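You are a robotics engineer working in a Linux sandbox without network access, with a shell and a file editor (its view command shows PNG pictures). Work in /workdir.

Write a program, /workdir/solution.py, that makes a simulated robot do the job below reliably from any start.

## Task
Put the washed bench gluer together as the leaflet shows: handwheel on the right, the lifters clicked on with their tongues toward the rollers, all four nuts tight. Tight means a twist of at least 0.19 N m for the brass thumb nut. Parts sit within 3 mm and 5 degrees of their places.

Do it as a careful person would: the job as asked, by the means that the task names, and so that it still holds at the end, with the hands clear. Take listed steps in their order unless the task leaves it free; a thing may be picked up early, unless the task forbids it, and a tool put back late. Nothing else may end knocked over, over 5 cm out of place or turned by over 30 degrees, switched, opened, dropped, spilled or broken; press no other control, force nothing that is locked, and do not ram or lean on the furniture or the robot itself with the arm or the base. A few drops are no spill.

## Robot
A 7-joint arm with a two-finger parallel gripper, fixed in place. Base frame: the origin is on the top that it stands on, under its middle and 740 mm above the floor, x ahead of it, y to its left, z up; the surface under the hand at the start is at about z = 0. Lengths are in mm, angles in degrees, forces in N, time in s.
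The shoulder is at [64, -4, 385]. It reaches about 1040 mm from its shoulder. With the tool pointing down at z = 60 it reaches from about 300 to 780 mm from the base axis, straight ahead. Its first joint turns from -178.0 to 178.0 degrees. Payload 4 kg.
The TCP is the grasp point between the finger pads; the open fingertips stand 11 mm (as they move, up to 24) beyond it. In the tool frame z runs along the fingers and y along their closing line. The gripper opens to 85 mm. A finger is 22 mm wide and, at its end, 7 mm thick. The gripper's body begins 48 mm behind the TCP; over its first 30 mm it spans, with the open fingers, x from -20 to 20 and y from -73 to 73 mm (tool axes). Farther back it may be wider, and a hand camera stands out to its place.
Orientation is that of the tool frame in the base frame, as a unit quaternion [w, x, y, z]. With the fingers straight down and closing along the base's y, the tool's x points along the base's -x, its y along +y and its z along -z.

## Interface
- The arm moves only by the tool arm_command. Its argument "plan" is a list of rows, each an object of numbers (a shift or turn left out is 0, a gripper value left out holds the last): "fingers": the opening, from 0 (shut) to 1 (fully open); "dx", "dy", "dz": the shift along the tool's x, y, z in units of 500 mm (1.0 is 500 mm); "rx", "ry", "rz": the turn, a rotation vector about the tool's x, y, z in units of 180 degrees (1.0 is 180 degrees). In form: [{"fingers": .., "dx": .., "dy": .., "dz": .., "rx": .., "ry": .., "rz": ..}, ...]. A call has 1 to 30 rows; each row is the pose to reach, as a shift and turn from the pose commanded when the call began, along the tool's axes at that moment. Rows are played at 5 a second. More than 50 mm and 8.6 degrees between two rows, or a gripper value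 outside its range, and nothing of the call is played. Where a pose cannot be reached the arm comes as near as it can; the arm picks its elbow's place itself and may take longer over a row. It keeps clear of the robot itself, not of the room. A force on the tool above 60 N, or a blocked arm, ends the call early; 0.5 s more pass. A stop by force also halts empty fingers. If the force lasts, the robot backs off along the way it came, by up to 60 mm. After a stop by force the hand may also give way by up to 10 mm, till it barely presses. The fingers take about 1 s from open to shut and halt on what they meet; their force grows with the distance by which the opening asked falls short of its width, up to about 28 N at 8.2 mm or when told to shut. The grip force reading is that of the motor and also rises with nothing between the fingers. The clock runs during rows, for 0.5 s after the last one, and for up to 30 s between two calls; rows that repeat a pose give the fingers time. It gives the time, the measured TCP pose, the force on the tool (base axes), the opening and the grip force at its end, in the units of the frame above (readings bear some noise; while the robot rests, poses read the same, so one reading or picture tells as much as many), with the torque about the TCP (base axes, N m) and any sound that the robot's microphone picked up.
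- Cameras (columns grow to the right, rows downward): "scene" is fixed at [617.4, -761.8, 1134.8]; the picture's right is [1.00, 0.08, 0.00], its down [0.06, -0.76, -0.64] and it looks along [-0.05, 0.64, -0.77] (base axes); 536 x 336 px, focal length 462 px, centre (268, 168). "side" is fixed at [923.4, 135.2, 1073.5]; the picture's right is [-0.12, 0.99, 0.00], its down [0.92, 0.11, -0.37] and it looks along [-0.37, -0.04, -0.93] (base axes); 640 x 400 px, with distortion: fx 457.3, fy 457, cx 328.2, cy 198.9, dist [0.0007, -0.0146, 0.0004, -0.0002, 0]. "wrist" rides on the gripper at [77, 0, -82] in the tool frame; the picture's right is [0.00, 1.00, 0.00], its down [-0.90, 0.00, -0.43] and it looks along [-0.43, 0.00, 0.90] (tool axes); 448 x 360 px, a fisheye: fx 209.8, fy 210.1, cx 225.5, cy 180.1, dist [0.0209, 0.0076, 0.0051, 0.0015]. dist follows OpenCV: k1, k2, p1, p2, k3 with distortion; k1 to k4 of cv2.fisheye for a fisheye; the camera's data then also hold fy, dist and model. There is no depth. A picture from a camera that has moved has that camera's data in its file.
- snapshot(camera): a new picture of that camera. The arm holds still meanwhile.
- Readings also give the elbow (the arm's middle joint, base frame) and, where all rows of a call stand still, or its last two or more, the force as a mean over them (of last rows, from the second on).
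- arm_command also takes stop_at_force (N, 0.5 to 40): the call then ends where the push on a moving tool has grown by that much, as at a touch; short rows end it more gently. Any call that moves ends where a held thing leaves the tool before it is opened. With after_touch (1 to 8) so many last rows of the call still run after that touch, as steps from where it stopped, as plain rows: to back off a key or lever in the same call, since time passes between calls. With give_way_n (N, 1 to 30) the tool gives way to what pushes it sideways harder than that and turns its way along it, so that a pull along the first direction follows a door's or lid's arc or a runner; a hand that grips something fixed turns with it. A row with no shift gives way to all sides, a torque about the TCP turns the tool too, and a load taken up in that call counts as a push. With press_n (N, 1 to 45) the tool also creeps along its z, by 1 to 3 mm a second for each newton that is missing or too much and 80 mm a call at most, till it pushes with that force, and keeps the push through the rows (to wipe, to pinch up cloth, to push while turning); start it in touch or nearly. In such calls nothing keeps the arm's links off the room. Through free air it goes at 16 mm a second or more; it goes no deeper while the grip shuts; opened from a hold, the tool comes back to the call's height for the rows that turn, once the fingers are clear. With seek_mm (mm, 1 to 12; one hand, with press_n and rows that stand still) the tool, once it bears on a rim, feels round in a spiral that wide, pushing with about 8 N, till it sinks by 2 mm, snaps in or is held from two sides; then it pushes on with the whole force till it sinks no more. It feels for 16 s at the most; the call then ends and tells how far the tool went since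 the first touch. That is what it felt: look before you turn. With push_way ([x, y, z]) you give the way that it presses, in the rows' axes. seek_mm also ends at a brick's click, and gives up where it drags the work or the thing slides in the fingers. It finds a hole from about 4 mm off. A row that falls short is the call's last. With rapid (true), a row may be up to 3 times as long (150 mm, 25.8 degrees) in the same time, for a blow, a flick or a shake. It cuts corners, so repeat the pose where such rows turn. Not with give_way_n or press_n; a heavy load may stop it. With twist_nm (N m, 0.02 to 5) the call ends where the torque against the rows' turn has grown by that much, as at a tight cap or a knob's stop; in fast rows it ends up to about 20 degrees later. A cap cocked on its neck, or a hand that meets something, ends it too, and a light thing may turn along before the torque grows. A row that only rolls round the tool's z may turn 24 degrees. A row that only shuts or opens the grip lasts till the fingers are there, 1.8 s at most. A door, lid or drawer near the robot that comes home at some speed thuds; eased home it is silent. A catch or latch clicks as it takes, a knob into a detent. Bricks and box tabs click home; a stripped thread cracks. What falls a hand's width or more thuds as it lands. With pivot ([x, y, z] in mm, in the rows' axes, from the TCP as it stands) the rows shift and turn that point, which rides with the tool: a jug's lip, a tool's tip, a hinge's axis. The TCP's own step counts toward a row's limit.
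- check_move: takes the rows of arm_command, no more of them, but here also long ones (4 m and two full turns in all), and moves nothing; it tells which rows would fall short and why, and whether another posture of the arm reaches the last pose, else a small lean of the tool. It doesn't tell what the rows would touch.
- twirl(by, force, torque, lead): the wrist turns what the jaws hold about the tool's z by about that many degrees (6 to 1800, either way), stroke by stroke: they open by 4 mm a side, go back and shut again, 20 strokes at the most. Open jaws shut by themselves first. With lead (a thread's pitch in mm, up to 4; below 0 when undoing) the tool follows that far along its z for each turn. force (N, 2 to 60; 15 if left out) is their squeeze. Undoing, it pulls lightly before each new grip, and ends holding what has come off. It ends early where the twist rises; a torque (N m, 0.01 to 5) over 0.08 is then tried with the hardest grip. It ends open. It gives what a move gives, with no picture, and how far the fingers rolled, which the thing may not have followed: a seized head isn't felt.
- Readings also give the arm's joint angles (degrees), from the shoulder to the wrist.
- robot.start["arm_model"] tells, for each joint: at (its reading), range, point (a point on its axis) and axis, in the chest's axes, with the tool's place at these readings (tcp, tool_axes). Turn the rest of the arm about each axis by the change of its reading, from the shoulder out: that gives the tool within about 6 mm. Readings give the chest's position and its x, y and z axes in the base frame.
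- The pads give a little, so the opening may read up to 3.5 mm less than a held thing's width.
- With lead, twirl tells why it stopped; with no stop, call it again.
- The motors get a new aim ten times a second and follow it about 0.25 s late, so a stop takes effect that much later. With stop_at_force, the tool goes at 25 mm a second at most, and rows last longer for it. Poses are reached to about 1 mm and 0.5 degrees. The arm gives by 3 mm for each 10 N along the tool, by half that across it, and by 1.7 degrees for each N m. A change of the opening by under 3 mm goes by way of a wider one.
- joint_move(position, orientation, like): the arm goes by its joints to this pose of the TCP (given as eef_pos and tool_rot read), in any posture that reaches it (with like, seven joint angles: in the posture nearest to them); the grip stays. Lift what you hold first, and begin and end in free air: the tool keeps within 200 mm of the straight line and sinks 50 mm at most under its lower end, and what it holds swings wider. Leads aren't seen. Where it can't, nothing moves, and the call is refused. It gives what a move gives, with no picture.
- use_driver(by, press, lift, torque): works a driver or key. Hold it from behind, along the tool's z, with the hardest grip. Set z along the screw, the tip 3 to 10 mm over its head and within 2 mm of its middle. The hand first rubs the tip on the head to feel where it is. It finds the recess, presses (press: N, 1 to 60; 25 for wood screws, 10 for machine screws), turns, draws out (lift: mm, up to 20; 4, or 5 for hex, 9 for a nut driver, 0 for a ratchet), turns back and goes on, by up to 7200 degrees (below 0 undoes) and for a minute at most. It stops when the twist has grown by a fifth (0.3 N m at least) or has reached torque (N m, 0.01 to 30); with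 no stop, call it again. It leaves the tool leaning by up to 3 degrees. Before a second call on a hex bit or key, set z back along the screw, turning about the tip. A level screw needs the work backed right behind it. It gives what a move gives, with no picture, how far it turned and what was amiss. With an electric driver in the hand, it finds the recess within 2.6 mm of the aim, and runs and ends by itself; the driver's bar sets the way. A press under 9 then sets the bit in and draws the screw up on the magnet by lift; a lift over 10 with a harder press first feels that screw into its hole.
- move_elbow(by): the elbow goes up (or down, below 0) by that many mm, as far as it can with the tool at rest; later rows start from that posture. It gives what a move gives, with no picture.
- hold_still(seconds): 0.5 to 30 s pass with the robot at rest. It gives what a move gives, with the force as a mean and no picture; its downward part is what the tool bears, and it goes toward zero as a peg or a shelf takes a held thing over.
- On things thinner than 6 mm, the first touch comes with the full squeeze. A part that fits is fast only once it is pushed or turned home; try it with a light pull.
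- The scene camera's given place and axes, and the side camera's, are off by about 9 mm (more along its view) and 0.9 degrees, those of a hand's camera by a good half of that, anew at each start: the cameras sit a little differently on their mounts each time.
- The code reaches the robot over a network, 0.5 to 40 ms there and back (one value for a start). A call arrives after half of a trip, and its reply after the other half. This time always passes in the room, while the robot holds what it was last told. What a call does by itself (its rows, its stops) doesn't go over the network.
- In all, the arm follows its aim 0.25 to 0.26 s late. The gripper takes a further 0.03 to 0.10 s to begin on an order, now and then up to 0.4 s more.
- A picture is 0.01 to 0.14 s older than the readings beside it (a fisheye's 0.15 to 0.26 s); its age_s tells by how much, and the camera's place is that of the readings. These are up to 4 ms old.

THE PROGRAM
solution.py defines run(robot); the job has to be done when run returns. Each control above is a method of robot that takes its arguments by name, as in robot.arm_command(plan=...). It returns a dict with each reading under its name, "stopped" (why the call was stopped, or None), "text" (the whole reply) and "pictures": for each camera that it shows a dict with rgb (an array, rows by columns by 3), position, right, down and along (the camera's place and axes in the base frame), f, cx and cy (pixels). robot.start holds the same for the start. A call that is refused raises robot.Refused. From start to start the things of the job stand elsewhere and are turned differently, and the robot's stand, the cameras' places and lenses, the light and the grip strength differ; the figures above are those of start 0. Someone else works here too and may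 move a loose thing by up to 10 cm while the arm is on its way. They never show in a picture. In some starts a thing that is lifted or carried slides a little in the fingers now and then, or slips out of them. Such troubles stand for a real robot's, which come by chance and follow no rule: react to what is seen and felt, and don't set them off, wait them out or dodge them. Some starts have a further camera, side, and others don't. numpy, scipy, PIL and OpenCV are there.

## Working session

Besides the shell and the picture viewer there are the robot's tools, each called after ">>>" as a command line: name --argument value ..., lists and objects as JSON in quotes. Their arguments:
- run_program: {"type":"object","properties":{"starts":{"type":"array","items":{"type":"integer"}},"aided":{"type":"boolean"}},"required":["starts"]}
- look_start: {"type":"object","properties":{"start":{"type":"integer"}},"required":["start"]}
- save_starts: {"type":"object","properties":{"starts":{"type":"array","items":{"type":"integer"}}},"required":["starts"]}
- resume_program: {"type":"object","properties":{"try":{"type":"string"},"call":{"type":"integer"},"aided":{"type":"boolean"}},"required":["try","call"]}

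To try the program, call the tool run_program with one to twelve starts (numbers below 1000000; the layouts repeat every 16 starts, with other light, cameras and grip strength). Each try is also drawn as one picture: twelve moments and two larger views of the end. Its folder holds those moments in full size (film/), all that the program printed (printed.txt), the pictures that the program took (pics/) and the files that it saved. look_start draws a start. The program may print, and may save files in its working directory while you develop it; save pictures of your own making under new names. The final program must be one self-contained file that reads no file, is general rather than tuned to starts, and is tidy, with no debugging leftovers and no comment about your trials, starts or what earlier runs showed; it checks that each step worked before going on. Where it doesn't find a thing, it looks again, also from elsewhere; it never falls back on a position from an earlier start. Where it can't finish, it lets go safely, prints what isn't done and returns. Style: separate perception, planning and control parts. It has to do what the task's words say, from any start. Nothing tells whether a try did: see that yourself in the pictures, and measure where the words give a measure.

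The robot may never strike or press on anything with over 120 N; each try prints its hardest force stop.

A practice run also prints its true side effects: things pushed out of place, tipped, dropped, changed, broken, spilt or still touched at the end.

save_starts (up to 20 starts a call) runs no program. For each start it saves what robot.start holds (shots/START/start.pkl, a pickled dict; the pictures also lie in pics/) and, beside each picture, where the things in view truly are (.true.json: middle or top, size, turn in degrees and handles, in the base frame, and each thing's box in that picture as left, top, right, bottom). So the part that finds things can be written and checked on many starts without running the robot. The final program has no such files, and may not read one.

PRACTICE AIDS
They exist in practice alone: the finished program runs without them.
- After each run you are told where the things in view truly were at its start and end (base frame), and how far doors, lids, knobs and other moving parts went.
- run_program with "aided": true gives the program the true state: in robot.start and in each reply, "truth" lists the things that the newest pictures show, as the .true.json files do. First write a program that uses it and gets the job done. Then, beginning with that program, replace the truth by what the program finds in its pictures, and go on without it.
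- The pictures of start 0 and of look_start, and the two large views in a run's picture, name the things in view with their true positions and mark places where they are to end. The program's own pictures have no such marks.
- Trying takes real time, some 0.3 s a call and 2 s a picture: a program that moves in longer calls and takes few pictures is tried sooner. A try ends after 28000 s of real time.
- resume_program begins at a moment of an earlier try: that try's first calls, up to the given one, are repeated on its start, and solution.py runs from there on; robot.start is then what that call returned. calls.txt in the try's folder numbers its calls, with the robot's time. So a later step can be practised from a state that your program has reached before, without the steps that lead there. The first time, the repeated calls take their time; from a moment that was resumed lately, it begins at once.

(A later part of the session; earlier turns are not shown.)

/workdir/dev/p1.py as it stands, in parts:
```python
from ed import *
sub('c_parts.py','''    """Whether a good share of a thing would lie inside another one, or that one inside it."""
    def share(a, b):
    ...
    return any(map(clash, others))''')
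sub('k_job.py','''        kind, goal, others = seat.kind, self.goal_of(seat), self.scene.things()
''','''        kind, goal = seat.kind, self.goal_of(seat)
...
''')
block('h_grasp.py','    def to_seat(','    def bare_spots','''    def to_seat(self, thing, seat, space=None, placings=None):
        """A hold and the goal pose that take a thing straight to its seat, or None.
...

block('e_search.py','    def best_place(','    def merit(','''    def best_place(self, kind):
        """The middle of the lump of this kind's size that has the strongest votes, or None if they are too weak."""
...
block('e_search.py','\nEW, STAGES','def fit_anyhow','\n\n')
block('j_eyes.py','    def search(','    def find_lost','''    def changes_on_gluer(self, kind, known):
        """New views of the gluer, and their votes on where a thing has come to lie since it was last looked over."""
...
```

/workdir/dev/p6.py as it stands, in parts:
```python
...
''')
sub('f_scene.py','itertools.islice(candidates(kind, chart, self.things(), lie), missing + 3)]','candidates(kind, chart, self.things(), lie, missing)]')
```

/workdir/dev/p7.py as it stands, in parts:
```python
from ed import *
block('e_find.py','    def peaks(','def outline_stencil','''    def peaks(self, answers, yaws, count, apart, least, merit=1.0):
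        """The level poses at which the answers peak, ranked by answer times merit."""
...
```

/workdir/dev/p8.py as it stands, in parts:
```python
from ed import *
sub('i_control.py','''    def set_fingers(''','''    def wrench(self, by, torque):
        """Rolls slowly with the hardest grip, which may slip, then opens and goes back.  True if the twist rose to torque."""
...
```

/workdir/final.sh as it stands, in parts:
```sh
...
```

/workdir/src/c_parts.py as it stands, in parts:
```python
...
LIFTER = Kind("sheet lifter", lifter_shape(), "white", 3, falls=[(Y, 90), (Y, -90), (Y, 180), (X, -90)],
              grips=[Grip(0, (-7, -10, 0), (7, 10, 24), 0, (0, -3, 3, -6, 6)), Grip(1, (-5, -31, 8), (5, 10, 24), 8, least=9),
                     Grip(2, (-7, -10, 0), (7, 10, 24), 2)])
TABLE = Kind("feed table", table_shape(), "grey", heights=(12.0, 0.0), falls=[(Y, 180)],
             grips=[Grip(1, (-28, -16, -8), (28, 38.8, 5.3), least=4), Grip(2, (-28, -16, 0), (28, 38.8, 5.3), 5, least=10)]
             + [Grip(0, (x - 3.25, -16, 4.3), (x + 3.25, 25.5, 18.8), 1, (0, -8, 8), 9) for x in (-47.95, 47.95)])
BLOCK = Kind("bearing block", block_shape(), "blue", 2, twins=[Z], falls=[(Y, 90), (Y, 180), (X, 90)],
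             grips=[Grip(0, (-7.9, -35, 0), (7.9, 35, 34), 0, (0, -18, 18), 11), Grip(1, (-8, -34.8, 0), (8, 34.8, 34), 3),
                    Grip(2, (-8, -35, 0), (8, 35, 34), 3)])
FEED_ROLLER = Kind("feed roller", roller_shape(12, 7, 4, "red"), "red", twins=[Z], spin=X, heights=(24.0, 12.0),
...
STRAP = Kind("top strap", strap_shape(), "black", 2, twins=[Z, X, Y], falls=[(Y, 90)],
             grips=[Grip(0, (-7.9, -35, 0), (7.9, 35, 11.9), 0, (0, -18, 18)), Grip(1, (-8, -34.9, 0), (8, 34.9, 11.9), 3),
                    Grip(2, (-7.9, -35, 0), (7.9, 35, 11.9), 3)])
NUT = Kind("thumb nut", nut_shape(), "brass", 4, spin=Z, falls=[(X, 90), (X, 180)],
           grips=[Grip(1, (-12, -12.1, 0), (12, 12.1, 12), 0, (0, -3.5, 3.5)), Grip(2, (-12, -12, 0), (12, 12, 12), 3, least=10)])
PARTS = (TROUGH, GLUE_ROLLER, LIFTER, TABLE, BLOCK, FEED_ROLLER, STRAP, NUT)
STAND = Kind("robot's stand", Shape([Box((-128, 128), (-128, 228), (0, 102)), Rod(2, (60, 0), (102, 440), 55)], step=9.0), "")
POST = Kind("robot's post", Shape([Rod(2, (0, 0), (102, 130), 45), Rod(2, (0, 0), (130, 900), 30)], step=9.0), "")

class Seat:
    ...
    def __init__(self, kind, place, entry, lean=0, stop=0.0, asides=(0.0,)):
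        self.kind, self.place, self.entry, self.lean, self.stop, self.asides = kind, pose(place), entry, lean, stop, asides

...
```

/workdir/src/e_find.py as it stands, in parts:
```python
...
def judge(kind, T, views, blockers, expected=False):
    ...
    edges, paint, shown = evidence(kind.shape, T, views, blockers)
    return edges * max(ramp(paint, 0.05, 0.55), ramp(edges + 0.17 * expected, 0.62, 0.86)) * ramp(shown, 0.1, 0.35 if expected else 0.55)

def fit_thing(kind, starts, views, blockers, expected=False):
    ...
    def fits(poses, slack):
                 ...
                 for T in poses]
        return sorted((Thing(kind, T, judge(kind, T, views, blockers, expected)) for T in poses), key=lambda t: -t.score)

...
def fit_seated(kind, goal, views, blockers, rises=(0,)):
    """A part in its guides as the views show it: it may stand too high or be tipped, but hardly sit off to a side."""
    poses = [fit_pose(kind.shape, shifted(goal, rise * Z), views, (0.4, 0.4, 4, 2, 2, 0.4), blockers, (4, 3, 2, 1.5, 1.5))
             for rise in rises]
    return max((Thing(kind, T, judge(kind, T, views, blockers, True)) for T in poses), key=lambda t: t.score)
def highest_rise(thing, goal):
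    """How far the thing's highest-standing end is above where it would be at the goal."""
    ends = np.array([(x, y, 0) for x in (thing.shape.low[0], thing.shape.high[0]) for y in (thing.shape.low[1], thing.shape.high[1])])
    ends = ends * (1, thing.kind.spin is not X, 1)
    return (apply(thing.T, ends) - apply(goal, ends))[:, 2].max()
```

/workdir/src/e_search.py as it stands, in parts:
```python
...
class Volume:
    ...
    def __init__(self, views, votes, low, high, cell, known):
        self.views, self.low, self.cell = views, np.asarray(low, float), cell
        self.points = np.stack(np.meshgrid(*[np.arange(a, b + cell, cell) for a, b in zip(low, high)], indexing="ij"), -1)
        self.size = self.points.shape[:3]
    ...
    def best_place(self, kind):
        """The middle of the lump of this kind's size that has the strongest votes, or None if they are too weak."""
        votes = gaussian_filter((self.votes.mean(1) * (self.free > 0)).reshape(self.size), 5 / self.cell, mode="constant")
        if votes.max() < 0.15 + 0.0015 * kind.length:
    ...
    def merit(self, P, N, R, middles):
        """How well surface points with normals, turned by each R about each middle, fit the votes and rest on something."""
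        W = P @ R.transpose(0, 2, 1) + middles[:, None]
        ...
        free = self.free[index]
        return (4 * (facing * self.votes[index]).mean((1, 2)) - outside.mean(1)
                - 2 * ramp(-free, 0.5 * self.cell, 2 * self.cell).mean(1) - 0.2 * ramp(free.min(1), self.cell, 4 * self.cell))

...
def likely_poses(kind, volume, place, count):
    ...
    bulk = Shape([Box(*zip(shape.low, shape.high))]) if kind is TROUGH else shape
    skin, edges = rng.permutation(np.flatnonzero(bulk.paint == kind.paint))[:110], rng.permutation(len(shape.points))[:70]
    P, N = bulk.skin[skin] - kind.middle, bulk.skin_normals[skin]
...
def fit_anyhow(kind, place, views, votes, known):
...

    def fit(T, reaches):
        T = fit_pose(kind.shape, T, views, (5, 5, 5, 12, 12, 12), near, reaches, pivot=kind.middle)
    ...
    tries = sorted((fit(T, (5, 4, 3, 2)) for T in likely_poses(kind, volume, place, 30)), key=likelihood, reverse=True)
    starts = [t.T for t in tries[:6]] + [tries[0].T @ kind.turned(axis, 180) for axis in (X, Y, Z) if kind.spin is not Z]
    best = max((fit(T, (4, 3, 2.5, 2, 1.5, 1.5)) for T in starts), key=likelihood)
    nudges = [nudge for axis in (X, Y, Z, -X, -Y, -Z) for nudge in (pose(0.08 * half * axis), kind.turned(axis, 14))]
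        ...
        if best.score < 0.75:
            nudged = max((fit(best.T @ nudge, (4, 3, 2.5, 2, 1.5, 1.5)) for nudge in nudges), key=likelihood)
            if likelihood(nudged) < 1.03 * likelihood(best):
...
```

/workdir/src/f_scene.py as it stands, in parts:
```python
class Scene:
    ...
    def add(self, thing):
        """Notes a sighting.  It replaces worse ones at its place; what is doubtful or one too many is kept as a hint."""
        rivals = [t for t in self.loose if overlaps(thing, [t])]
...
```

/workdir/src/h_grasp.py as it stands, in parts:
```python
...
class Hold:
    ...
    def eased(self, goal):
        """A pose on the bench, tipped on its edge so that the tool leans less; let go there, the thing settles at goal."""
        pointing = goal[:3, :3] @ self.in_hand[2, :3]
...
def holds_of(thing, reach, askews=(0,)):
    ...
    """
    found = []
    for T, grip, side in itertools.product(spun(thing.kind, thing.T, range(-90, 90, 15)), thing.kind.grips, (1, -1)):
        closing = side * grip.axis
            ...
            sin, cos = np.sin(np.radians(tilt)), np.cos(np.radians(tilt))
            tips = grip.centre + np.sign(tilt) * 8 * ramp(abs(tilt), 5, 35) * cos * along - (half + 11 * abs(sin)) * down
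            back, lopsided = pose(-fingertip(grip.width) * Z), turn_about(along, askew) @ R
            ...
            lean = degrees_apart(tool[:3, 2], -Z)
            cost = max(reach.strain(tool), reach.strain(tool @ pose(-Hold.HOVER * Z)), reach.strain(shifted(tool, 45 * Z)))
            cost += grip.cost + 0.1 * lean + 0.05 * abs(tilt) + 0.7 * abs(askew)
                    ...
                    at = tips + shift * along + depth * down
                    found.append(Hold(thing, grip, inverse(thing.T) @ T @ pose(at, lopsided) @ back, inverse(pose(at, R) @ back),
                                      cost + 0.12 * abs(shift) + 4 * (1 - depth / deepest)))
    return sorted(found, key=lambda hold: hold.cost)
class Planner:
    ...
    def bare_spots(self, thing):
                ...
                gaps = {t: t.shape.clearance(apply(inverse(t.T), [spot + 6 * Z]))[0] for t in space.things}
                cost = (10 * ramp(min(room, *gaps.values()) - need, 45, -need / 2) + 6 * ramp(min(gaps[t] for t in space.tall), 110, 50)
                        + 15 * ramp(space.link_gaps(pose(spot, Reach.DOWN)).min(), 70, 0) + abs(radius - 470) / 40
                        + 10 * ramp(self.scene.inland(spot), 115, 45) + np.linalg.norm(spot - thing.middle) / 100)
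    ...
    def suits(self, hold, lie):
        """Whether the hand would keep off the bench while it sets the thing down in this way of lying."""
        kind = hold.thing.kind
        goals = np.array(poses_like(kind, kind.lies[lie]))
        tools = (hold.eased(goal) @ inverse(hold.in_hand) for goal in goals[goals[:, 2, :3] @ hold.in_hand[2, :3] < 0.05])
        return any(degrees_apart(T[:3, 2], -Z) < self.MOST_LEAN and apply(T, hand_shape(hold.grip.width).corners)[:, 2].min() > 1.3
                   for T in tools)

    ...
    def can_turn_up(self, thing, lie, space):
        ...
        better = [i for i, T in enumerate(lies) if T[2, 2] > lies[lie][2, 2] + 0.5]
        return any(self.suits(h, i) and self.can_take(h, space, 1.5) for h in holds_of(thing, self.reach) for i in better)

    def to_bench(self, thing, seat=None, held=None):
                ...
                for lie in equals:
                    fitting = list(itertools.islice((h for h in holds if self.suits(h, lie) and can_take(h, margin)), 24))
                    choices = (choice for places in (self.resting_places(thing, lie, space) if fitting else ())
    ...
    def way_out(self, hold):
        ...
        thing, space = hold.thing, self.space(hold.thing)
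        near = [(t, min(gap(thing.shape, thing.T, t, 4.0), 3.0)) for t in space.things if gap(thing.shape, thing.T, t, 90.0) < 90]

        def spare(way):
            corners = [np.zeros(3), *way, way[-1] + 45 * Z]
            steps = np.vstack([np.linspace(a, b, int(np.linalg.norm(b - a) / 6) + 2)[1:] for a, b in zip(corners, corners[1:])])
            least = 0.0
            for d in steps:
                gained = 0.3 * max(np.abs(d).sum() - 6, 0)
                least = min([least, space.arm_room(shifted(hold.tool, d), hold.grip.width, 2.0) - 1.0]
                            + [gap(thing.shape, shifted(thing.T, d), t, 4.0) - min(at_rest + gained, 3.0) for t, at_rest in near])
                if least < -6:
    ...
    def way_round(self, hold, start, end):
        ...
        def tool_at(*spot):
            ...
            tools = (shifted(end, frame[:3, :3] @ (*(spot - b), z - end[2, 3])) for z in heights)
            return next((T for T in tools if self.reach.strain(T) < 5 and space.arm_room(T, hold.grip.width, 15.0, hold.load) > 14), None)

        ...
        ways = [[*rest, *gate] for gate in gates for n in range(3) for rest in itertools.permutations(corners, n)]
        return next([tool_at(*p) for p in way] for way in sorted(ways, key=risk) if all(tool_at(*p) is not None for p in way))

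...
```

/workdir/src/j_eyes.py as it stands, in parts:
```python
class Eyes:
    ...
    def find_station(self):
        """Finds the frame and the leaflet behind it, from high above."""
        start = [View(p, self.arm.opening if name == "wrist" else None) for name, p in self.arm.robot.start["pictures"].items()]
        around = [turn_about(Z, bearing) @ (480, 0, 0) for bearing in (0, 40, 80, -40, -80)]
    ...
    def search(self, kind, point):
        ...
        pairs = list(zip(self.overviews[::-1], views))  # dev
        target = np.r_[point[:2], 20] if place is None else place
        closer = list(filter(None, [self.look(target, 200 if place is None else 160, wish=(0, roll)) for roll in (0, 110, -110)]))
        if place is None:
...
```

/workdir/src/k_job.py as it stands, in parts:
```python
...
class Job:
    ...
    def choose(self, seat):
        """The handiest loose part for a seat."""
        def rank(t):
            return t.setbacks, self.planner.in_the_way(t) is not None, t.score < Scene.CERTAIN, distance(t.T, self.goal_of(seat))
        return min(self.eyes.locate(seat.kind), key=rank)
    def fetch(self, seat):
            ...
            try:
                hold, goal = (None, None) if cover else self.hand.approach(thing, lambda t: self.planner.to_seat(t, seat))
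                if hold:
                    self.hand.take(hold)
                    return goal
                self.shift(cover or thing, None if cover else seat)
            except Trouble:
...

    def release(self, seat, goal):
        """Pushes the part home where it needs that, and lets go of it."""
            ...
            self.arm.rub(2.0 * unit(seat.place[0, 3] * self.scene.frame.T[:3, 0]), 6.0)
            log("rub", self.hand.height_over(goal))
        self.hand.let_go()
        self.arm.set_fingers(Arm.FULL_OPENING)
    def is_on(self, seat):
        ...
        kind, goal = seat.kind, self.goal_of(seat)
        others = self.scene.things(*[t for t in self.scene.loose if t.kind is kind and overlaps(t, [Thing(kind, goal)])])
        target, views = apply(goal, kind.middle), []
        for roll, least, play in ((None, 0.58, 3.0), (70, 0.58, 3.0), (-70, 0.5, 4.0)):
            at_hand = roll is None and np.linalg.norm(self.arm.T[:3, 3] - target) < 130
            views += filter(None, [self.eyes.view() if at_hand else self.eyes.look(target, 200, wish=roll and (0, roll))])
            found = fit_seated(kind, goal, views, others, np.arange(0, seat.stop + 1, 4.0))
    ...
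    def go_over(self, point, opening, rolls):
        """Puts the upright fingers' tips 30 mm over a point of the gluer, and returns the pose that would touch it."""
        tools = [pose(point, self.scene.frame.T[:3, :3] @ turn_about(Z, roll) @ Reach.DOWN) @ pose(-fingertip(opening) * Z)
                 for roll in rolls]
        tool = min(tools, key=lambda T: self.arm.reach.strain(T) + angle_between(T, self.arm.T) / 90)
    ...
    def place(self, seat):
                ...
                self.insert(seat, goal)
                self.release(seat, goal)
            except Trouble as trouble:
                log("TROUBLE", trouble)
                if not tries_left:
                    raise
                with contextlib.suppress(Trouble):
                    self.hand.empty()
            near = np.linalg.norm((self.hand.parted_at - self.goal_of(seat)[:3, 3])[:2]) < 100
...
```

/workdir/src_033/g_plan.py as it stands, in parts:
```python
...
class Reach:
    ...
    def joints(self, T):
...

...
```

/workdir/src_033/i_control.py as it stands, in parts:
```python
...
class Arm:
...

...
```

```bash
cd /workdir; cp -r src src_036; cd dev; cat > p2.py <<'E'
from ed import *
c='c_parts.py'
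sub(c,'''              grips=[Grip(0, (-7, -10, 0), (7, 10, 24), 0, (0, -3, 3, -6, 6)), Grip(1, (-5, -31, 8), (5, 10, 24), 8, least=9),
                     Grip(2, (-7, -10, 0), (7, 10, 24), 2)])''','''              grips=[Grip(0, (-7, -10, 0), (7, 10, 24), 0, (0, -3, 3, -6, 6)),
                     Grip(1, (-5, -31, 8), (5, 10, 24), 8, least=9), Grip(2, (-7, -10, 0), (7, 10, 24), 2)])''')
sub(c,'''(28, 38.8, 5.3), least=4), Grip(2''','''(28, 38.8, 5.3), least=4),
                    Grip(2''')
sub(c,'''(0, -18, 18), 11), Grip(1, (-8, -34.8, 0), (8, 34.8, 34), 3),
                    Grip(2''','''(0, -18, 18), 11),
                    Grip(1, (-8, -34.8, 0), (8, 34.8, 34), 3), Grip(2''')
sub(c,'''(0, -18, 18)), Grip(1, (-8, -34.9, 0), (8, 34.9, 11.9), 3),
                    Grip(2''','''(0, -18, 18)),
                    Grip(1, (-8, -34.9, 0), (8, 34.9, 11.9), 3), Grip(2''')
sub(c,'''(0, -3.5, 3.5)), Grip(2''','''(0, -3.5, 3.5)),
                  Grip(2''')
sub(c,'''STAND = Kind("robot's stand", Shape([Box((-128, 128), (-128, 228), (0, 102)), Rod(2, (60, 0), (102, 440), 55)], step=9.0), "")''',
'''STAND = Kind("robot's stand",
             Shape([Box((-128, 128), (-128, 228), (0, 102)), Rod(2, (60, 0), (102, 440), 55)], step=9.0), "")''')
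sub(c,'''        self.kind, self.place, self.entry, self.lean, self.stop, self.asides = kind, pose(place), entry, lean, stop, asides''',
'''        self.kind, self.place = kind, pose(place)
        self.entry, self.lean, self.stop, self.asides = entry, lean, stop, asides''')
e='e_find.py'
sub(e,'''    return edges * max(ramp(paint, 0.05, 0.55), ramp(edges + 0.17 * expected, 0.62, 0.86)) * ramp(shown, 0.1, 0.35 if expected else 0.55)''',
'''    right_paint = max(ramp(paint, 0.05, 0.55), ramp(edges + 0.17 * expected, 0.62, 0.86))
    return edges * right_paint * ramp(shown, 0.1, 0.35 if expected else 0.55)''')
sub(e,'''        return sorted((Thing(kind, T, judge(kind, T, views, blockers, expected)) for T in poses), key=lambda t: -t.score)''',
'''        things = [Thing(kind, T, judge(kind, T, views, blockers, expected)) for T in poses]
        return sorted(things, key=lambda t: -t.score)''')
sub(e,'''    found = []
    for place in chart.peaks(chart.answers(kind.paint, P, weights, yaws), yaws, 20, 0.35 * kind.length, 0.13, ramp(bench, -0.1, 0.65)):''',
'''    answers, found = chart.answers(kind.paint, P, weights, yaws), []
    for place in chart.peaks(answers, yaws, 20, 0.35 * kind.length, 0.13, ramp(bench, -0.1, 0.65)):''')
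sub(e,'''    poses = [fit_pose(kind.shape, shifted(goal, rise * Z), views, (0.4, 0.4, 4, 2, 2, 0.4), blockers, (4, 3, 2, 1.5, 1.5))
             for rise in rises]''','''    slack, reaches = (0.4, 0.4, 4, 2, 2, 0.4), (4, 3, 2, 1.5, 1.5)
    poses = [fit_pose(kind.shape, shifted(goal, rise * Z), views, slack, blockers, reaches) for rise in rises]''')
sub(e,'''    ends = np.array([(x, y, 0) for x in (thing.shape.low[0], thing.shape.high[0]) for y in (thing.shape.low[1], thing.shape.high[1])])
    ends = ends * (1, thing.kind.spin is not X, 1)''','''    low, high = thing.shape.low, thing.shape.high
    ends = [(x, y * (thing.kind.spin is not X), 0) for x in (low[0], high[0]) for y in (low[1], high[1])]''')
e='e_search.py'
sub(e,'''        self.points = np.stack(np.meshgrid(*[np.arange(a, b + cell, cell) for a, b in zip(low, high)], indexing="ij"), -1)''',
'''        steps = [np.arange(a, b + cell, cell) for a, b in zip(low, high)]
        self.points = np.stack(np.meshgrid(*steps, indexing="ij"), -1)''')
sub(e,'''        votes = gaussian_filter((self.votes.mean(1) * (self.free > 0)).reshape(self.size), 5 / self.cell, mode="constant")''',
'''        votes = (self.votes.mean(1) * (self.free > 0)).reshape(self.size)
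        votes = gaussian_filter(votes, 5 / self.cell, mode="constant")''')
sub(e,'''"""How well surface points with normals, turned by each R about each middle, fit the votes and rest on something."""''',
'''"""How well a skin with normals, turned by each R about each middle, fits the votes and rests on something."""''')
sub(e,'''        return (4 * (facing * self.votes[index]).mean((1, 2)) - outside.mean(1)
                - 2 * ramp(-free, 0.5 * self.cell, 2 * self.cell).mean(1) - 0.2 * ramp(free.min(1), self.cell, 4 * self.cell))''',
'''        buried, afloat = ramp(-free / self.cell, 0.5, 2).mean(1), ramp(free.min(1) / self.cell, 1, 4)
        return 4 * (facing * self.votes[index]).mean((1, 2)) - outside.mean(1) - 2 * buried - 0.2 * afloat''')
sub(e,'''    skin, edges = rng.permutation(np.flatnonzero(bulk.paint == kind.paint))[:110], rng.permutation(len(shape.points))[:70]''',
'''    skin = rng.permutation(np.flatnonzero(bulk.paint == kind.paint))[:110]
    edges = rng.permutation(len(shape.points))[:70]''')
sub(e,'''    starts = [t.T for t in tries[:6]] + [tries[0].T @ kind.turned(axis, 180) for axis in (X, Y, Z) if kind.spin is not Z]
    best = max((fit(T, (4, 3, 2.5, 2, 1.5, 1.5)) for T in starts), key=likelihood)''',
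'''    flips = [tries[0].T @ kind.turned(axis, 180) for axis in (X, Y, Z) if kind.spin is not Z]
    best = max(map(fit, [t.T for t in tries[:6]] + flips), key=likelihood)''')
sub(e,'def fit(T, reaches):','def fit(T, reaches=(4, 3, 2.5, 2, 1.5, 1.5)):')
sub(e,'max((fit(best.T @ nudge, (4, 3, 2.5, 2, 1.5, 1.5)) for','max((fit(best.T @ nudge) for')
sub('f_scene.py','''"""Notes a sighting.  It replaces worse ones at its place; what is doubtful or one too many is kept as a hint."""''',
'''"""Notes a sighting.  It replaces worse ones at its place; what is doubtful or one too many becomes a hint."""''')
g='g_plan.py'
sub(g,'''        upper, fore = (np.degrees(np.arctan2(d @ outward[:, 0], d[2])) for d in (elbow - self.shoulder, self.wrist(T) - elbow))''',
'''        upper, fore = (np.degrees(np.arctan2(d @ outward[:, 0], d[2]))
                       for d in (elbow - self.shoulder, self.wrist(T) - elbow))''')
sub(g,'''        swing, twist = np.degrees([np.arctan2(side * R[1, 2], side * R[0, 2]), np.arctan2(side * R[2, 1], -side * R[2, 0])])''',
'''        swing = np.degrees(np.arctan2(side * R[1, 2], side * R[0, 2]))
        twist = np.degrees(np.arctan2(side * R[2, 1], -side * R[2, 0]))''')
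sub(g,'''2 * ramp(self.FARTHEST - span, 25, 0) + 2 * ramp(span - self.NEAREST, 32, 0))''','''2 * ramp(self.FARTHEST - span, 25, 0)
                + 2 * ramp(span - self.NEAREST, 32, 0))''')
h='h_grasp.py'
sub(h,'''"""A pose on the bench, tipped on its edge so that the tool leans less; let go there, the thing settles at goal."""''',
'''"""The goal, tipped on an edge so that the tool leans less; let go there, the thing settles at the goal."""''')
sub(h,'''            tips = grip.centre + np.sign(tilt) * 8 * ramp(abs(tilt), 5, 35) * cos * along - (half + 11 * abs(sin)) * down''',
'''            ahead = np.sign(tilt) * 8 * ramp(abs(tilt), 5, 35) * cos
            tips = grip.centre + ahead * along - (half + 11 * abs(sin)) * down''')
sub(h,'''            cost = max(reach.strain(tool), reach.strain(tool @ pose(-Hold.HOVER * Z)), reach.strain(shifted(tool, 45 * Z)))''',
'''            cost = max(map(reach.strain, (tool, tool @ pose(-Hold.HOVER * Z), shifted(tool, 45 * Z))))''')
sub(h,'''                    found.append(Hold(thing, grip, inverse(thing.T) @ T @ pose(at, lopsided) @ back, inverse(pose(at, R) @ back),
                                      cost + 0.12 * abs(shift) + 4 * (1 - depth / deepest)))''',
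'''                    grasp, in_hand = inverse(thing.T) @ T @ pose(at, lopsided) @ back, inverse(pose(at, R) @ back)
                    found.append(Hold(thing, grip, grasp, in_hand, cost + 0.12 * abs(shift) + 4 * (1 - depth / deepest)))''')
sub(h,'''45, -need / 2) + 6 * ramp(min(gaps[t] for t in space.tall), 110, 50)''','''45, -need / 2)
                        + 6 * ramp(min(gaps[t] for t in space.tall), 110, 50)''')
sub(h,'''        kind = hold.thing.kind
        goals = np.array(poses_like(kind, kind.lies[lie]))
        tools = (hold.eased(goal) @ inverse(hold.in_hand) for goal in goals[goals[:, 2, :3] @ hold.in_hand[2, :3] < 0.05])
        return any(degrees_apart(T[:3, 2], -Z) < self.MOST_LEAN and apply(T, hand_shape(hold.grip.width).corners)[:, 2].min() > 1.3
                   for T in tools)''','''        kind, hand = hold.thing.kind, hand_shape(hold.grip.width).corners
        goals = np.array(poses_like(kind, kind.lies[lie]))
        from_above = goals[goals[:, 2, :3] @ hold.in_hand[2, :3] < 0.05]
        tools = (hold.eased(goal) @ inverse(hold.in_hand) for goal in from_above)
        return any(degrees_apart(T[:3, 2], -Z) < self.MOST_LEAN and apply(T, hand)[:, 2].min() > 1.3 for T in tools)''')
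sub(h,'''        return any(self.suits(h, i) and self.can_take(h, space, 1.5) for h in holds_of(thing, self.reach) for i in better)''',
'''        return any(self.suits(hold, i) and self.can_take(hold, space, 1.5)
                   for hold in holds_of(thing, self.reach) for i in better)''')
sub(h,'''                    fitting = list(itertools.islice((h for h in holds if self.suits(h, lie) and can_take(h, margin)), 24))''',
'''                    fitting = (hold for hold in holds if self.suits(hold, lie) and can_take(hold, margin))
                    fitting = list(itertools.islice(fitting, 24))''')
sub(h,'''t, 4.0), 3.0)) for t in space.things if gap(thing.shape, thing.T, t, 90.0) < 90]''','''t, 4.0), 3.0))
                for t in space.things if gap(thing.shape, thing.T, t, 90.0) < 90]''')
sub(h,'''[1:] for a, b in zip(corners, corners[1:])])''','''[1:]
                               for a, b in zip(corners, corners[1:])])''')
sub(h,'''                least = min([least, space.arm_room(shifted(hold.tool, d), hold.grip.width, 2.0) - 1.0]
                            + [gap(thing.shape, shifted(thing.T, d), t, 4.0) - min(at_rest + gained, 3.0) for t, at_rest in near])''',
'''                gaps = [gap(thing.shape, shifted(thing.T, d), t, 4.0) - min(rest + gained, 3.0) for t, rest in near]
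                least = min(least, space.arm_room(shifted(hold.tool, d), hold.grip.width, 2.0) - 1.0, *gaps)''')
sub(h,'''            return next((T for T in tools if self.reach.strain(T) < 5 and space.arm_room(T, hold.grip.width, 15.0, hold.load) > 14), None)''',
'''            handy = (T for T in tools if self.reach.strain(T) < 5)
            return next((T for T in handy if space.arm_room(T, hold.grip.width, 15.0, hold.load) > 14), None)''')
sub(h,'''        return next([tool_at(*p) for p in way] for way in sorted(ways, key=risk) if all(tool_at(*p) is not None for p in way))''',
'''        way = next(way for way in sorted(ways, key=risk) if all(tool_at(*p) is not None for p in way))
        return [tool_at(*p) for p in way]''')
i='i_control.py'
sub(i,'''            pace = np.minimum(np.minimum(np.arange(count) + 1, (count - np.arange(count)) * 0.7), 3 if speed > 8 else 0.7)''',
'''            pace = np.minimum(np.arange(count) + 1, (count - np.arange(count)) * 0.7).clip(0, 3 if speed > 8 else 0.7)''')
sub(i,'''"""Rolls slowly with the hardest grip, which may slip, then opens and goes back.  True if the twist rose to torque."""''',
'''"""Rolls slowly with the hardest grip, then opens and goes back.  True if the twist rose to torque."""''')
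sub(i,'''        self.call("joint_move", position=T[:3, 3].tolist(), orientation=[w, x, y, z], like=self.reach.joints(T).tolist())''',
'''        self.call("joint_move", position=T[:3, 3].tolist(), orientation=[w, x, y, z],
                  like=self.reach.joints(T).tolist())''')
j='j_eyes.py'
sub(j,'''        start = [View(p, self.arm.opening if name == "wrist" else None) for name, p in self.arm.robot.start["pictures"].items()]''',
'''        pictures = self.arm.robot.start["pictures"]
        start = [View(picture, self.arm.opening if name == "wrist" else None) for name, picture in pictures.items()]''')
sub(j,'''        target = np.r_[point[:2], 20] if place is None else place
        closer = list(filter(None, [self.look(target, 200 if place is None else 160, wish=(0, roll)) for roll in (0, 110, -110)]))''',
'''        target, span = (np.r_[point[:2], 20], 200) if place is None else (place, 160)
        closer = list(filter(None, [self.look(target, span, wish=(0, roll)) for roll in (0, 110, -110)]))''')
k='k_job.py'
sub(k,'''        def rank(t):
            return t.setbacks, self.planner.in_the_way(t) is not None, t.score < Scene.CERTAIN, distance(t.T, self.goal_of(seat))''',
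'''        def rank(thing):
            covered = self.planner.in_the_way(thing) is not None
            return thing.setbacks, covered, thing.score < Scene.CERTAIN, distance(thing.T, self.goal_of(seat))''')
sub(k,'''                hold, goal = (None, None) if cover else self.hand.approach(thing, lambda t: self.planner.to_seat(t, seat))
                if hold:
                    self.hand.take(hold)
                    return goal
''','''                if not cover:
                    hold, goal = self.hand.approach(thing, lambda t: self.planner.to_seat(t, seat))
                    if hold:
                        self.hand.take(hold)
                        return goal
''')
sub(k,'''        others = self.scene.things(*[t for t in self.scene.loose if t.kind is kind and overlaps(t, [Thing(kind, goal)])])
        target, views = apply(goal, kind.middle), []''','''        itself = [t for t in self.scene.loose if t.kind is kind and overlaps(t, [Thing(kind, goal)])]
        others, target, views = self.scene.things(*itself), apply(goal, kind.middle), []''')
sub(k,'''            views += filter(None, [self.eyes.view() if at_hand else self.eyes.look(target, 200, wish=roll and (0, roll))])''',
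'''            view = self.eyes.view() if at_hand else self.eyes.look(target, 200, wish=roll and (0, roll))
            views += filter(None, [view])''')
sub(k,'''        tools = [pose(point, self.scene.frame.T[:3, :3] @ turn_about(Z, roll) @ Reach.DOWN) @ pose(-fingertip(opening) * Z)
                 for roll in rolls]''','''        at, frame = point + fingertip(opening) * Z, self.scene.frame.T[:3, :3]
        tools = [pose(at, frame @ turn_about(Z, roll) @ Reach.DOWN) for roll in rolls]''')
sub(k,'''    def release(self, seat, goal):''','''    def release(self, seat):''')
sub(k,'''            log("rub", self.hand.height_over(goal))
''','''            log("rub", self.hand.height_over(self.goal_of(seat)))
''')
sub(k,'self.release(seat, goal)','self.release(seat)')
sub(k,'''                log("TROUBLE", trouble)
                if not tries_left:
                    raise
                with''','''                log("TROUBLE", trouble)
                if not tries_left:
                    raise
                print(f"Trying again, as {trouble}.")
                with''')
sub(k,'''                if not tries_left:
                    raise
                self.hand.withdraw()''','''                if not tries_left:
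                    raise
                print(f"Trying again, as {trouble}.")
                self.hand.withdraw()''')
sub(k,'''    except Trouble as trouble:
        job.flaws.append(f"{trouble}; still to fit: {', '.join(seat.kind.name for seat in job.todo)}")
    finally:
        job.stand_clear()
''','''    except Exception as trouble:
        job.flaws.append(f"{trouble}; still to fit: {', '.join(seat.kind.name for seat in job.todo) or 'nothing'}")
    job.stand_clear()
''')
E
python p2.py; cd ..; ./final.sh; awk 'length>120' solution.py
```

```text
2369 lines; longest 121
                    found.append(Hold(thing, grip, grasp, in_hand, cost + 0.12 * abs(shift) + 4 * (1 - depth / deepest)))
```

```bash
cd /workdir; python - <<'E'
import sys; sys.path.insert(0,'dev')
from ed import *
sub('h_grasp.py','''                    found.append(Hold(thing, grip, grasp, in_hand, cost + 0.12 * abs(shift) + 4 * (1 - depth / deepest)))''',
'''                    insecure = 0.12 * abs(shift) + 4 * (1 - depth / deepest)
                    found.append(Hold(thing, grip, grasp, in_hand, cost + insecure))''')
E
cd dev; timeout 200 python t33.py '035_start11' '035_start12' | cut -c1-160; timeout 200 python t36.py '035_start3/d_*'; cd ..; ./build.sh dev/rec.py dev/e8.py
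```

```text
035_start11/d_0266.pkl glue roller 0.81 [-45.   1.  64.] [-0.3   0.95 -0.04] 40:16>10[0. 0. 1.] [ 0.  0. 45.] SEAT 2
035_start11/d_0506.pkl feed table 0.78 [  8. -83.  39.] [ 0.34 -0.36  0.87] 6:30>0[0. 0. 1.] [10.39  6.   45.  ] SEAT 1
035_start11/d_0710.pkl feed roller 0.81 [-2.  0. 87.] [0.06 0.55 0.83] 24:4>0[0. 0. 1.] [ 0.  0. 45.] SEAT 0
035_start12/d_0152.pkl glue trough 0.78 [ -2. -22.  31.] [ 0.01 -0.21  0.98] 2:16>10[0. 0. 1.] [ 0.  0. 45.] SEAT 3
035_start12/d_0261.pkl glue roller 0.77 [-33.   1.  62.] [-0.28  0.5   0.82] 40:22>0[0. 0. 1.] [ 0.  0. 45.] SEAT 1
035_start12/d_0660.pkl feed roller 0.76 [-55.   7.  95.] [0.26 0.43 0.87] 24:5>10[0. 0. 1.] [ 0.  0. 45.] SEAT 0
035_start3/d_0135.pkl glue trough 0.77 [ 437. -144.   55.] [0.28 0.39 0.88] err 1.0 place off 29 t 12
035_start3/d_0463.pkl feed table 0.81 [550.  -4.  10.] [-0. -0.  1.] err 0.6 place off 24 t 8
035_start3/d_0680.pkl feed roller 0.74 [ 458. -142.   92.] [-0.01 -0.24  0.97] err 0.4 place off 5 t 9
2528 solution.py
```

>>> run_program --starts '[41,45,46,48,49,51]'

```text
start 41: the program ran to its end; ended at 2357 s after 1053 calls; force stops 0; side effects: none; picture: runs/037_start41/film.png
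truly, at the start (base frame, mm): glue trough middle [629.0, 456.0, 14.0], turned -29.0 degrees; brass glue roller middle [665.0, 309.0, 25.0], turned 122.0 degrees; rubber feed roller middle [708.0, 251.0, 24.0], turned 122.0 degrees; blue bearing block middle [-2.0, 497.0, 17.0], turned -94.0 degrees; black top strap middle [284.0, 169.0, 6.0], turned -173.0 degrees; blue bearing block middle [152.0, 526.0, 17.0], turned -139.0 degrees; black top strap middle [287.0, 516.0, 6.0], turned -151.0 degrees; feed table middle [5.0, 364.0, 10.0], turned 9.0 degrees; brass thumb nut middle [264.0, 293.0, 6.0], turned -127.0 degrees; brass thumb nut middle [204.0, 317.0, 6.0], turned -137.0 degrees; brass thumb nut middle [241.0, 441.0, 6.0], turned 152.0 degrees; brass thumb nut middle [-24.0, 454.0, 6.0], turned 35.0 degrees; white sheet lifter middle [457.0, 497.0, 12.0], turned 32.0 degrees; white sheet lifter middle [469.0, 432.0, 12.0], turned -103.0 degrees; white sheet lifter middle [381.0, 437.0, 12.0], turned 19.0 degrees; leaflet middle [537.0, 58.0, 133.0], turned 177.0 degrees
truly, at the end (base frame, mm): glue trough middle [414.0, 309.0, 24.0], turned -180.0 degrees; brass glue roller middle [410.0, 310.0, 48.0], turned 90.0 degrees; rubber feed roller middle [414.0, 309.0, 81.0], turned 90.0 degrees; blue bearing block middle [336.0, 310.0, 69.0], turned 0.0 degrees; black top strap middle [494.0, 311.0, 92.0], turned 180.0 degrees; blue bearing block middle [494.0, 310.0, 69.0], turned 180.0 degrees; black top strap middle [337.0, 310.0, 92.0], turned 179.0 degrees; feed table middle [415.0, 354.0, 73.0], turned -180.0 degrees; brass thumb nut middle [493.0, 284.0, 104.0], turned -21.0 degrees; brass thumb nut middle [337.0, 336.0, 104.0], turned 89.0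 degrees; brass thumb nut middle [337.0, 284.0, 104.0], turned 77.0 degrees; brass thumb nut middle [493.0, 336.0, 104.0], turned -92.0 degrees; white sheet lifter middle [373.0, 275.0, 60.0], turned -179.0 degrees; white sheet lifter middle [415.0, 276.0, 60.0], turned -180.0 degrees; white sheet lifter middle [457.0, 276.0, 60.0], turned -180.0 degrees; leaflet middle [537.0, 58.0, 133.0], turned 177.0 degrees
ok [] real 2065 calls 1053

start 45: the program ran to its end; ended at 2137 s after 974 calls; force stops 0; side effects: none; picture: runs/037_start45/film.png
truly, at the start (base frame, mm): glue trough middle [619.0, 486.0, 14.0], turned 15.0 degrees; brass glue roller middle [705.0, 314.0, 25.0], turned 94.0 degrees; rubber feed roller middle [715.0, 243.0, 24.0], turned 94.0 degrees; blue bearing block middle [514.0, 207.0, 17.0], turned -36.0 degrees; black top strap middle [123.0, 487.0, 6.0], turned 72.0 degrees; blue bearing block middle [-26.0, 484.0, 17.0], turned 143.0 degrees; black top strap middle [115.0, 359.0, 6.0], turned 65.0 degrees; feed table middle [94.0, 325.0, 18.0], turned 9.0 degrees; brass thumb nut middle [239.0, 285.0, 6.0], turned -20.0 degrees; brass thumb nut middle [232.0, 357.0, 6.0], turned 74.0 degrees; brass thumb nut middle [191.0, 425.0, 6.0], turned 152.0 degrees; brass thumb nut middle [-4.0, 396.0, 6.0], turned -43.0 degrees; white sheet lifter middle [472.0, 492.0, 12.0], turned -108.0 degrees; white sheet lifter middle [484.0, 430.0, 12.0], turned -147.0 degrees; white sheet lifter middle [337.0, 453.0, 12.0], turned -80.0 degrees; feed table rest middle [160.0, 225.0, 6.0], turned -180.0 degrees
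truly, at the end (base frame, mm): glue trough middle [415.0, 311.0, 24.0], turned -180.0 degrees; brass glue roller middle [410.0, 310.0, 48.0], turned 90.0 degrees; rubber feed roller middle [415.0, 310.0, 81.0], turned 90.0 degrees; blue bearing block middle [494.0, 310.0, 69.0], turned 180.0 degrees; black top strap middle [337.0, 310.0, 92.0], turned 0.0 degrees; blue bearing block middle [337.0, 310.0, 69.0], turned 180.0 degrees; black top strap middle [494.0, 311.0, 92.0], turned 0.0 degrees; feed table middle [415.0, 355.0, 73.0], turned -180.0 degrees; brass thumb nut middle [493.0, 284.0, 104.0], turned -119.0 degrees; brass thumb nut middle [337.0, 336.0, 104.0], turned -59.0 degrees; brass thumb nut middle [337.0, 284.0, 104.0], turned 101.0 degrees; brass thumb nut middle [493.0, 336.0, 104.0], turned 162.0 degrees; white sheet lifter middle [373.0, 276.0, 60.0], turned -180.0 degrees; white sheet lifter middle [415.0, 276.0, 60.0], turned -180.0 degrees; white sheet lifter middle [457.0, 275.0, 60.0], turned -179.0 degrees; leaflet middle [475.0, 24.0, 133.0], turned -175.0 degrees
ok [] real 1755 calls 974

start 46: the program ran to its end; ended at 2729 s after 1236 calls; force stops 0; side effects: none; picture: runs/037_start46/film.png
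truly, at the start (base frame, mm): glue trough middle [499.0, -740.0, 14.0], turned 80.0 degrees; brass glue roller middle [291.0, -685.0, 25.0], turned 21.0 degrees; rubber feed roller middle [226.0, -717.0, 24.0], turned 21.0 degrees; blue bearing block middle [409.0, -73.0, 17.0], turned -139.0 degrees; black top strap middle [302.0, 35.0, 6.0], turned 154.0 degrees; blue bearing block middle [383.0, -266.0, 17.0], turned -94.0 degrees; black top strap middle [444.0, 53.0, 6.0], turned -29.0 degrees; feed table middle [262.0, -155.0, 22.0], turned 72.0 degrees; brass thumb nut middle [353.0, -189.0, 6.0], turned -110.0 degrees; brass thumb nut middle [486.0, -291.0, 6.0], turned -159.0 degrees; brass thumb nut middle [411.0, -208.0, 6.0], turned 143.0 degrees; brass thumb nut middle [506.0, -181.0, 6.0], turned 16.0 degrees; white sheet lifter middle [397.0, -615.0, 12.0], turned -145.0 degrees; white sheet lifter middle [465.0, -459.0, 12.0], turned -115.0 degrees; white sheet lifter middle [515.0, -377.0, 12.0], turned 130.0 degrees
truly, at the end (base frame, mm): glue trough middle [310.0, -416.0, 24.0], turned 90.0 degrees; brass glue roller middle [309.0, -408.0, 48.0], turned 0.0 degrees; rubber feed roller middle [310.0, -416.0, 81.0], turned 180.0 degrees; blue bearing block middle [310.0, -337.0, 69.0], turned 89.0 degrees; black top strap middle [310.0, -494.0, 92.0], turned -90.0 degrees; blue bearing block middle [310.0, -494.0, 69.0], turned -90.0 degrees; black top strap middle [310.0, -337.0, 92.0], turned -91.0 degrees; feed table middle [355.0, -414.0, 73.0], turned 90.0 degrees; brass thumb nut middle [284.0, -493.0, 104.0], turned 159.0 degrees; brass thumb nut middle [284.0, -337.0, 104.0], turned -76.0 degrees; brass thumb nut middle [336.0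, -337.0, 104.0], turned 62.0 degrees; brass thumb nut middle [336.0, -493.0, 104.0], turned -97.0 degrees; white sheet lifter middle [275.0, -457.0, 60.0], turned 90.0 degrees; white sheet lifter middle [275.0, -415.0, 60.0], turned 90.0 degrees; white sheet lifter middle [275.0, -373.0, 60.0], turned 90.0 degrees; leaflet middle [14.0, -426.0, 133.0], turned 92.0 degrees
ok [] real 2425 calls 1236

start 48: the program ran to its end; ended at 1345 s after 957 calls; force stops 0; side effects: none; picture: runs/037_start48/film.png
truly, at the start (base frame, mm): glue trough middle [304.0, -152.0, 14.0], turned 72.0 degrees; brass glue roller middle [301.0, 37.0, 25.0], turned -30.0 degrees; rubber feed roller middle [236.0, 68.0, 24.0], turned -30.0 degrees; blue bearing block middle [668.0, 143.0, 17.0], turned -53.0 degrees; black top strap middle [774.0, 415.0, 6.0], turned 153.0 degrees; blue bearing block middle [717.0, 260.0, 17.0], turned -38.0 degrees; black top strap middle [588.0, 67.0, 6.0], turned 93.0 degrees; feed table middle [626.0, 447.0, 22.0], turned 53.0 degrees; brass thumb nut middle [661.0, 200.0, 6.0], turned 121.0 degrees; brass thumb nut middle [682.0, 339.0, 6.0], turned 6.0 degrees; brass thumb nut middle [805.0, 226.0, 6.0], turned 138.0 degrees; brass thumb nut middle [814.0, 496.0, 6.0], turned 102.0 degrees; white sheet lifter middle [437.0, -10.0, 12.0], turned 97.0 degrees; white sheet lifter middle [542.0, 95.0, 12.0], turned 135.0 degrees; white sheet lifter middle [752.0, 164.0, 12.0], turned 17.0 degrees
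truly, at the end (base frame, mm): glue trough middle [492.0, 194.0, 24.0], turned 45.0 degrees; brass glue roller middle [496.0, 199.0, 48.0], turned -45.0 degrees; rubber feed roller middle [492.0, 194.0, 81.0], turned -45.0 degrees; blue bearing block middle [436.0, 138.0, 69.0], turned -135.0 degrees; black top strap middle [380.0, 123.0, 6.0], turned -134.0 degrees; blue bearing block middle [548.0, 250.0, 69.0], turned -135.0 degrees; black top strap middle [437.0, 139.0, 92.0], turned -135.0 degrees; feed table middle [523.0, 164.0, 73.0], turned 45.0 degrees; brass thumb nut middle [661.0, 200.0, 6.0], turned 121.0 degrees; brass thumb nut middle [682.0, 339.0, 6.0], turned 6.0 degrees; brass thumb nut middle [805.0, 226.0, 6.0], turned 138.0 degrees; brass thumb nut middle [814.0, 496.0, 6.0], turned 102.0 degrees; white sheet lifter middle [437.0, 189.0, 60.0], turned 45.0 degrees; white sheet lifter middle [467.0, 219.0, 60.0], turned 45.0 degrees; white sheet lifter middle [497.0, 249.0, 60.0], turned 44.0 degrees; roller rest middle [267.0, 50.0, 14.0], turned 60.0 degrees
RuntimeError("gave up: ('TROUBLE', Trouble('the fingers cannot get at the top strap'))") real 1197 calls 957

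start 49: the program ran to its end; ended at 2314 s after 1009 calls; force stops 0; side effects: none; picture: runs/037_start49/film.png
truly, at the start (base frame, mm): glue trough middle [676.0, 454.0, 14.0], turned -89.0 degrees; brass glue roller middle [609.0, 296.0, 25.0], turned 63.0 degrees; rubber feed roller middle [581.0, 229.0, 24.0], turned 63.0 degrees; blue bearing block middle [510.0, 414.0, 17.0], turned 113.0 degrees; black top strap middle [170.0, 335.0, 6.0], turned 44.0 degrees; blue bearing block middle [-72.0, 358.0, 17.0], turned 25.0 degrees; black top strap middle [0.0, 330.0, 6.0], turned -26.0 degrees; feed table middle [309.0, 221.0, 15.0], turned -168.0 degrees; brass thumb nut middle [341.0, 429.0, 6.0], turned 90.0 degrees; brass thumb nut middle [194.0, 439.0, 6.0], turned 1.0 degrees; brass thumb nut middle [97.0, 427.0, 6.0], turned 109.0 degrees; brass thumb nut middle [59.0, 365.0, 6.0], turned 121.0 degrees; white sheet lifter middle [402.0, 430.0, 12.0], turned 59.0 degrees; white sheet lifter middle [453.0, 475.0, 12.0], turned -80.0 degrees; white sheet lifter middle [270.0, 473.0, 12.0], turned 171.0 degrees; leaflet middle [398.0, 29.0, 133.0], turned 178.0 degrees
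truly, at the end (base frame, mm): glue trough middle [365.0, 310.0, 24.0], turned -180.0 degrees; brass glue roller middle [360.0, 310.0, 48.0], turned 90.0 degrees; rubber feed roller middle [365.0, 311.0, 81.0], turned 90.0 degrees; blue bearing block middle [444.0, 311.0, 69.0], turned 180.0 degrees; black top strap middle [444.0, 311.0, 92.0], turned 0.0 degrees; blue bearing block middle [286.0, 310.0, 69.0], turned 180.0 degrees; black top strap middle [286.0, 310.0, 92.0], turned 0.0 degrees; feed table middle [365.0, 355.0, 73.0], turned -180.0 degrees; brass thumb nut middle [443.0, 284.0, 104.0], turned -68.0 degrees; brass thumb nut middle [287.0, 336.0, 104.0], turned 124.0 degrees; brass thumb nut middle [287.0, 284.0, 104.0], turned -1.0 degrees; brass thumb nut middle [443.0, 336.0, 104.0], turned -16.0 degrees; white sheet lifter middle [365.0, 276.0, 60.0], turned 180.0 degrees; white sheet lifter middle [407.0, 276.0, 60.0], turned -180.0 degrees; white sheet lifter middle [323.0, 276.0, 60.0], turned -180.0 degrees; roller rest middle [596.0, 260.0, 14.0], turned 153.0 degrees
ok [] real 2023 calls 1009

start 51: the program ran to its end; ended at 2398 s after 1041 calls; force stops 0; side effects: none; picture: runs/037_start51/film.png
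truly, at the start (base frame, mm): glue trough middle [702.0, -228.0, 14.0], turned 142.0 degrees; brass glue roller middle [655.0, -328.0, 25.0], turned 55.0 degrees; rubber feed roller middle [618.0, -390.0, 24.0], turned 55.0 degrees; blue bearing block middle [374.0, -191.0, 17.0], turned 65.0 degrees; black top strap middle [293.0, -47.0, 6.0], turned 162.0 degrees; blue bearing block middle [382.0, 45.0, 17.0], turned 149.0 degrees; black top strap middle [181.0, 201.0, 6.0], turned -73.0 degrees; feed table middle [327.0, 205.0, 10.0], turned -31.0 degrees; brass thumb nut middle [490.0, -10.0, 6.0], turned -52.0 degrees; brass thumb nut middle [465.0, 50.0, 6.0], turned -75.0 degrees; brass thumb nut middle [413.0, 153.0, 6.0], turned 138.0 degrees; brass thumb nut middle [248.0, 120.0, 6.0], turned -97.0 degrees; white sheet lifter middle [614.0, -25.0, 12.0], turned -129.0 degrees; white sheet lifter middle [591.0, -86.0, 12.0], turned -147.0 degrees; white sheet lifter middle [540.0, 34.0, 12.0], turned -5.0 degrees; leaflet middle [310.0, -388.0, 133.0], turned 147.0 degrees
truly, at the end (base frame, mm): glue trough middle [442.0, -144.0, 24.0], turned 135.0 degrees; brass glue roller middle [438.0, -140.0, 48.0], turned 45.0 degrees; rubber feed roller middle [442.0, -144.0, 81.0], turned 45.0 degrees; blue bearing block middle [497.0, -200.0, 69.0], turned -45.0 degrees; black top strap middle [497.0, -201.0, 92.0], turned 135.0 degrees; blue bearing block middle [387.0, -89.0, 69.0], turned 135.0 degrees; black top strap middle [386.0, -90.0, 92.0], turned 134.0 degrees; feed table middle [473.0, -113.0, 73.0], turned 135.0 degrees; brass thumb nut middle [479.0, -218.0, 104.0], turned -111.0 degrees; brass thumb nut middle [405.0, -71.0, 104.0],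 turned 175.0 degrees; brass thumb nut middle [516.0, -182.0, 104.0], turned 57.0 degrees; brass thumb nut middle [368.0, -108.0, 104.0], turned 46.0 degrees; white sheet lifter middle [447.0, -199.0, 60.0], turned 136.0 degrees; white sheet lifter middle [418.0, -169.0, 60.0], turned 135.0 degrees; white sheet lifter middle [388.0, -139.0, 60.0], turned 135.0 degrees; leaflet middle [310.0, -388.0, 133.0], turned 147.0 degrees
ok [] real 2029 calls 1041
```

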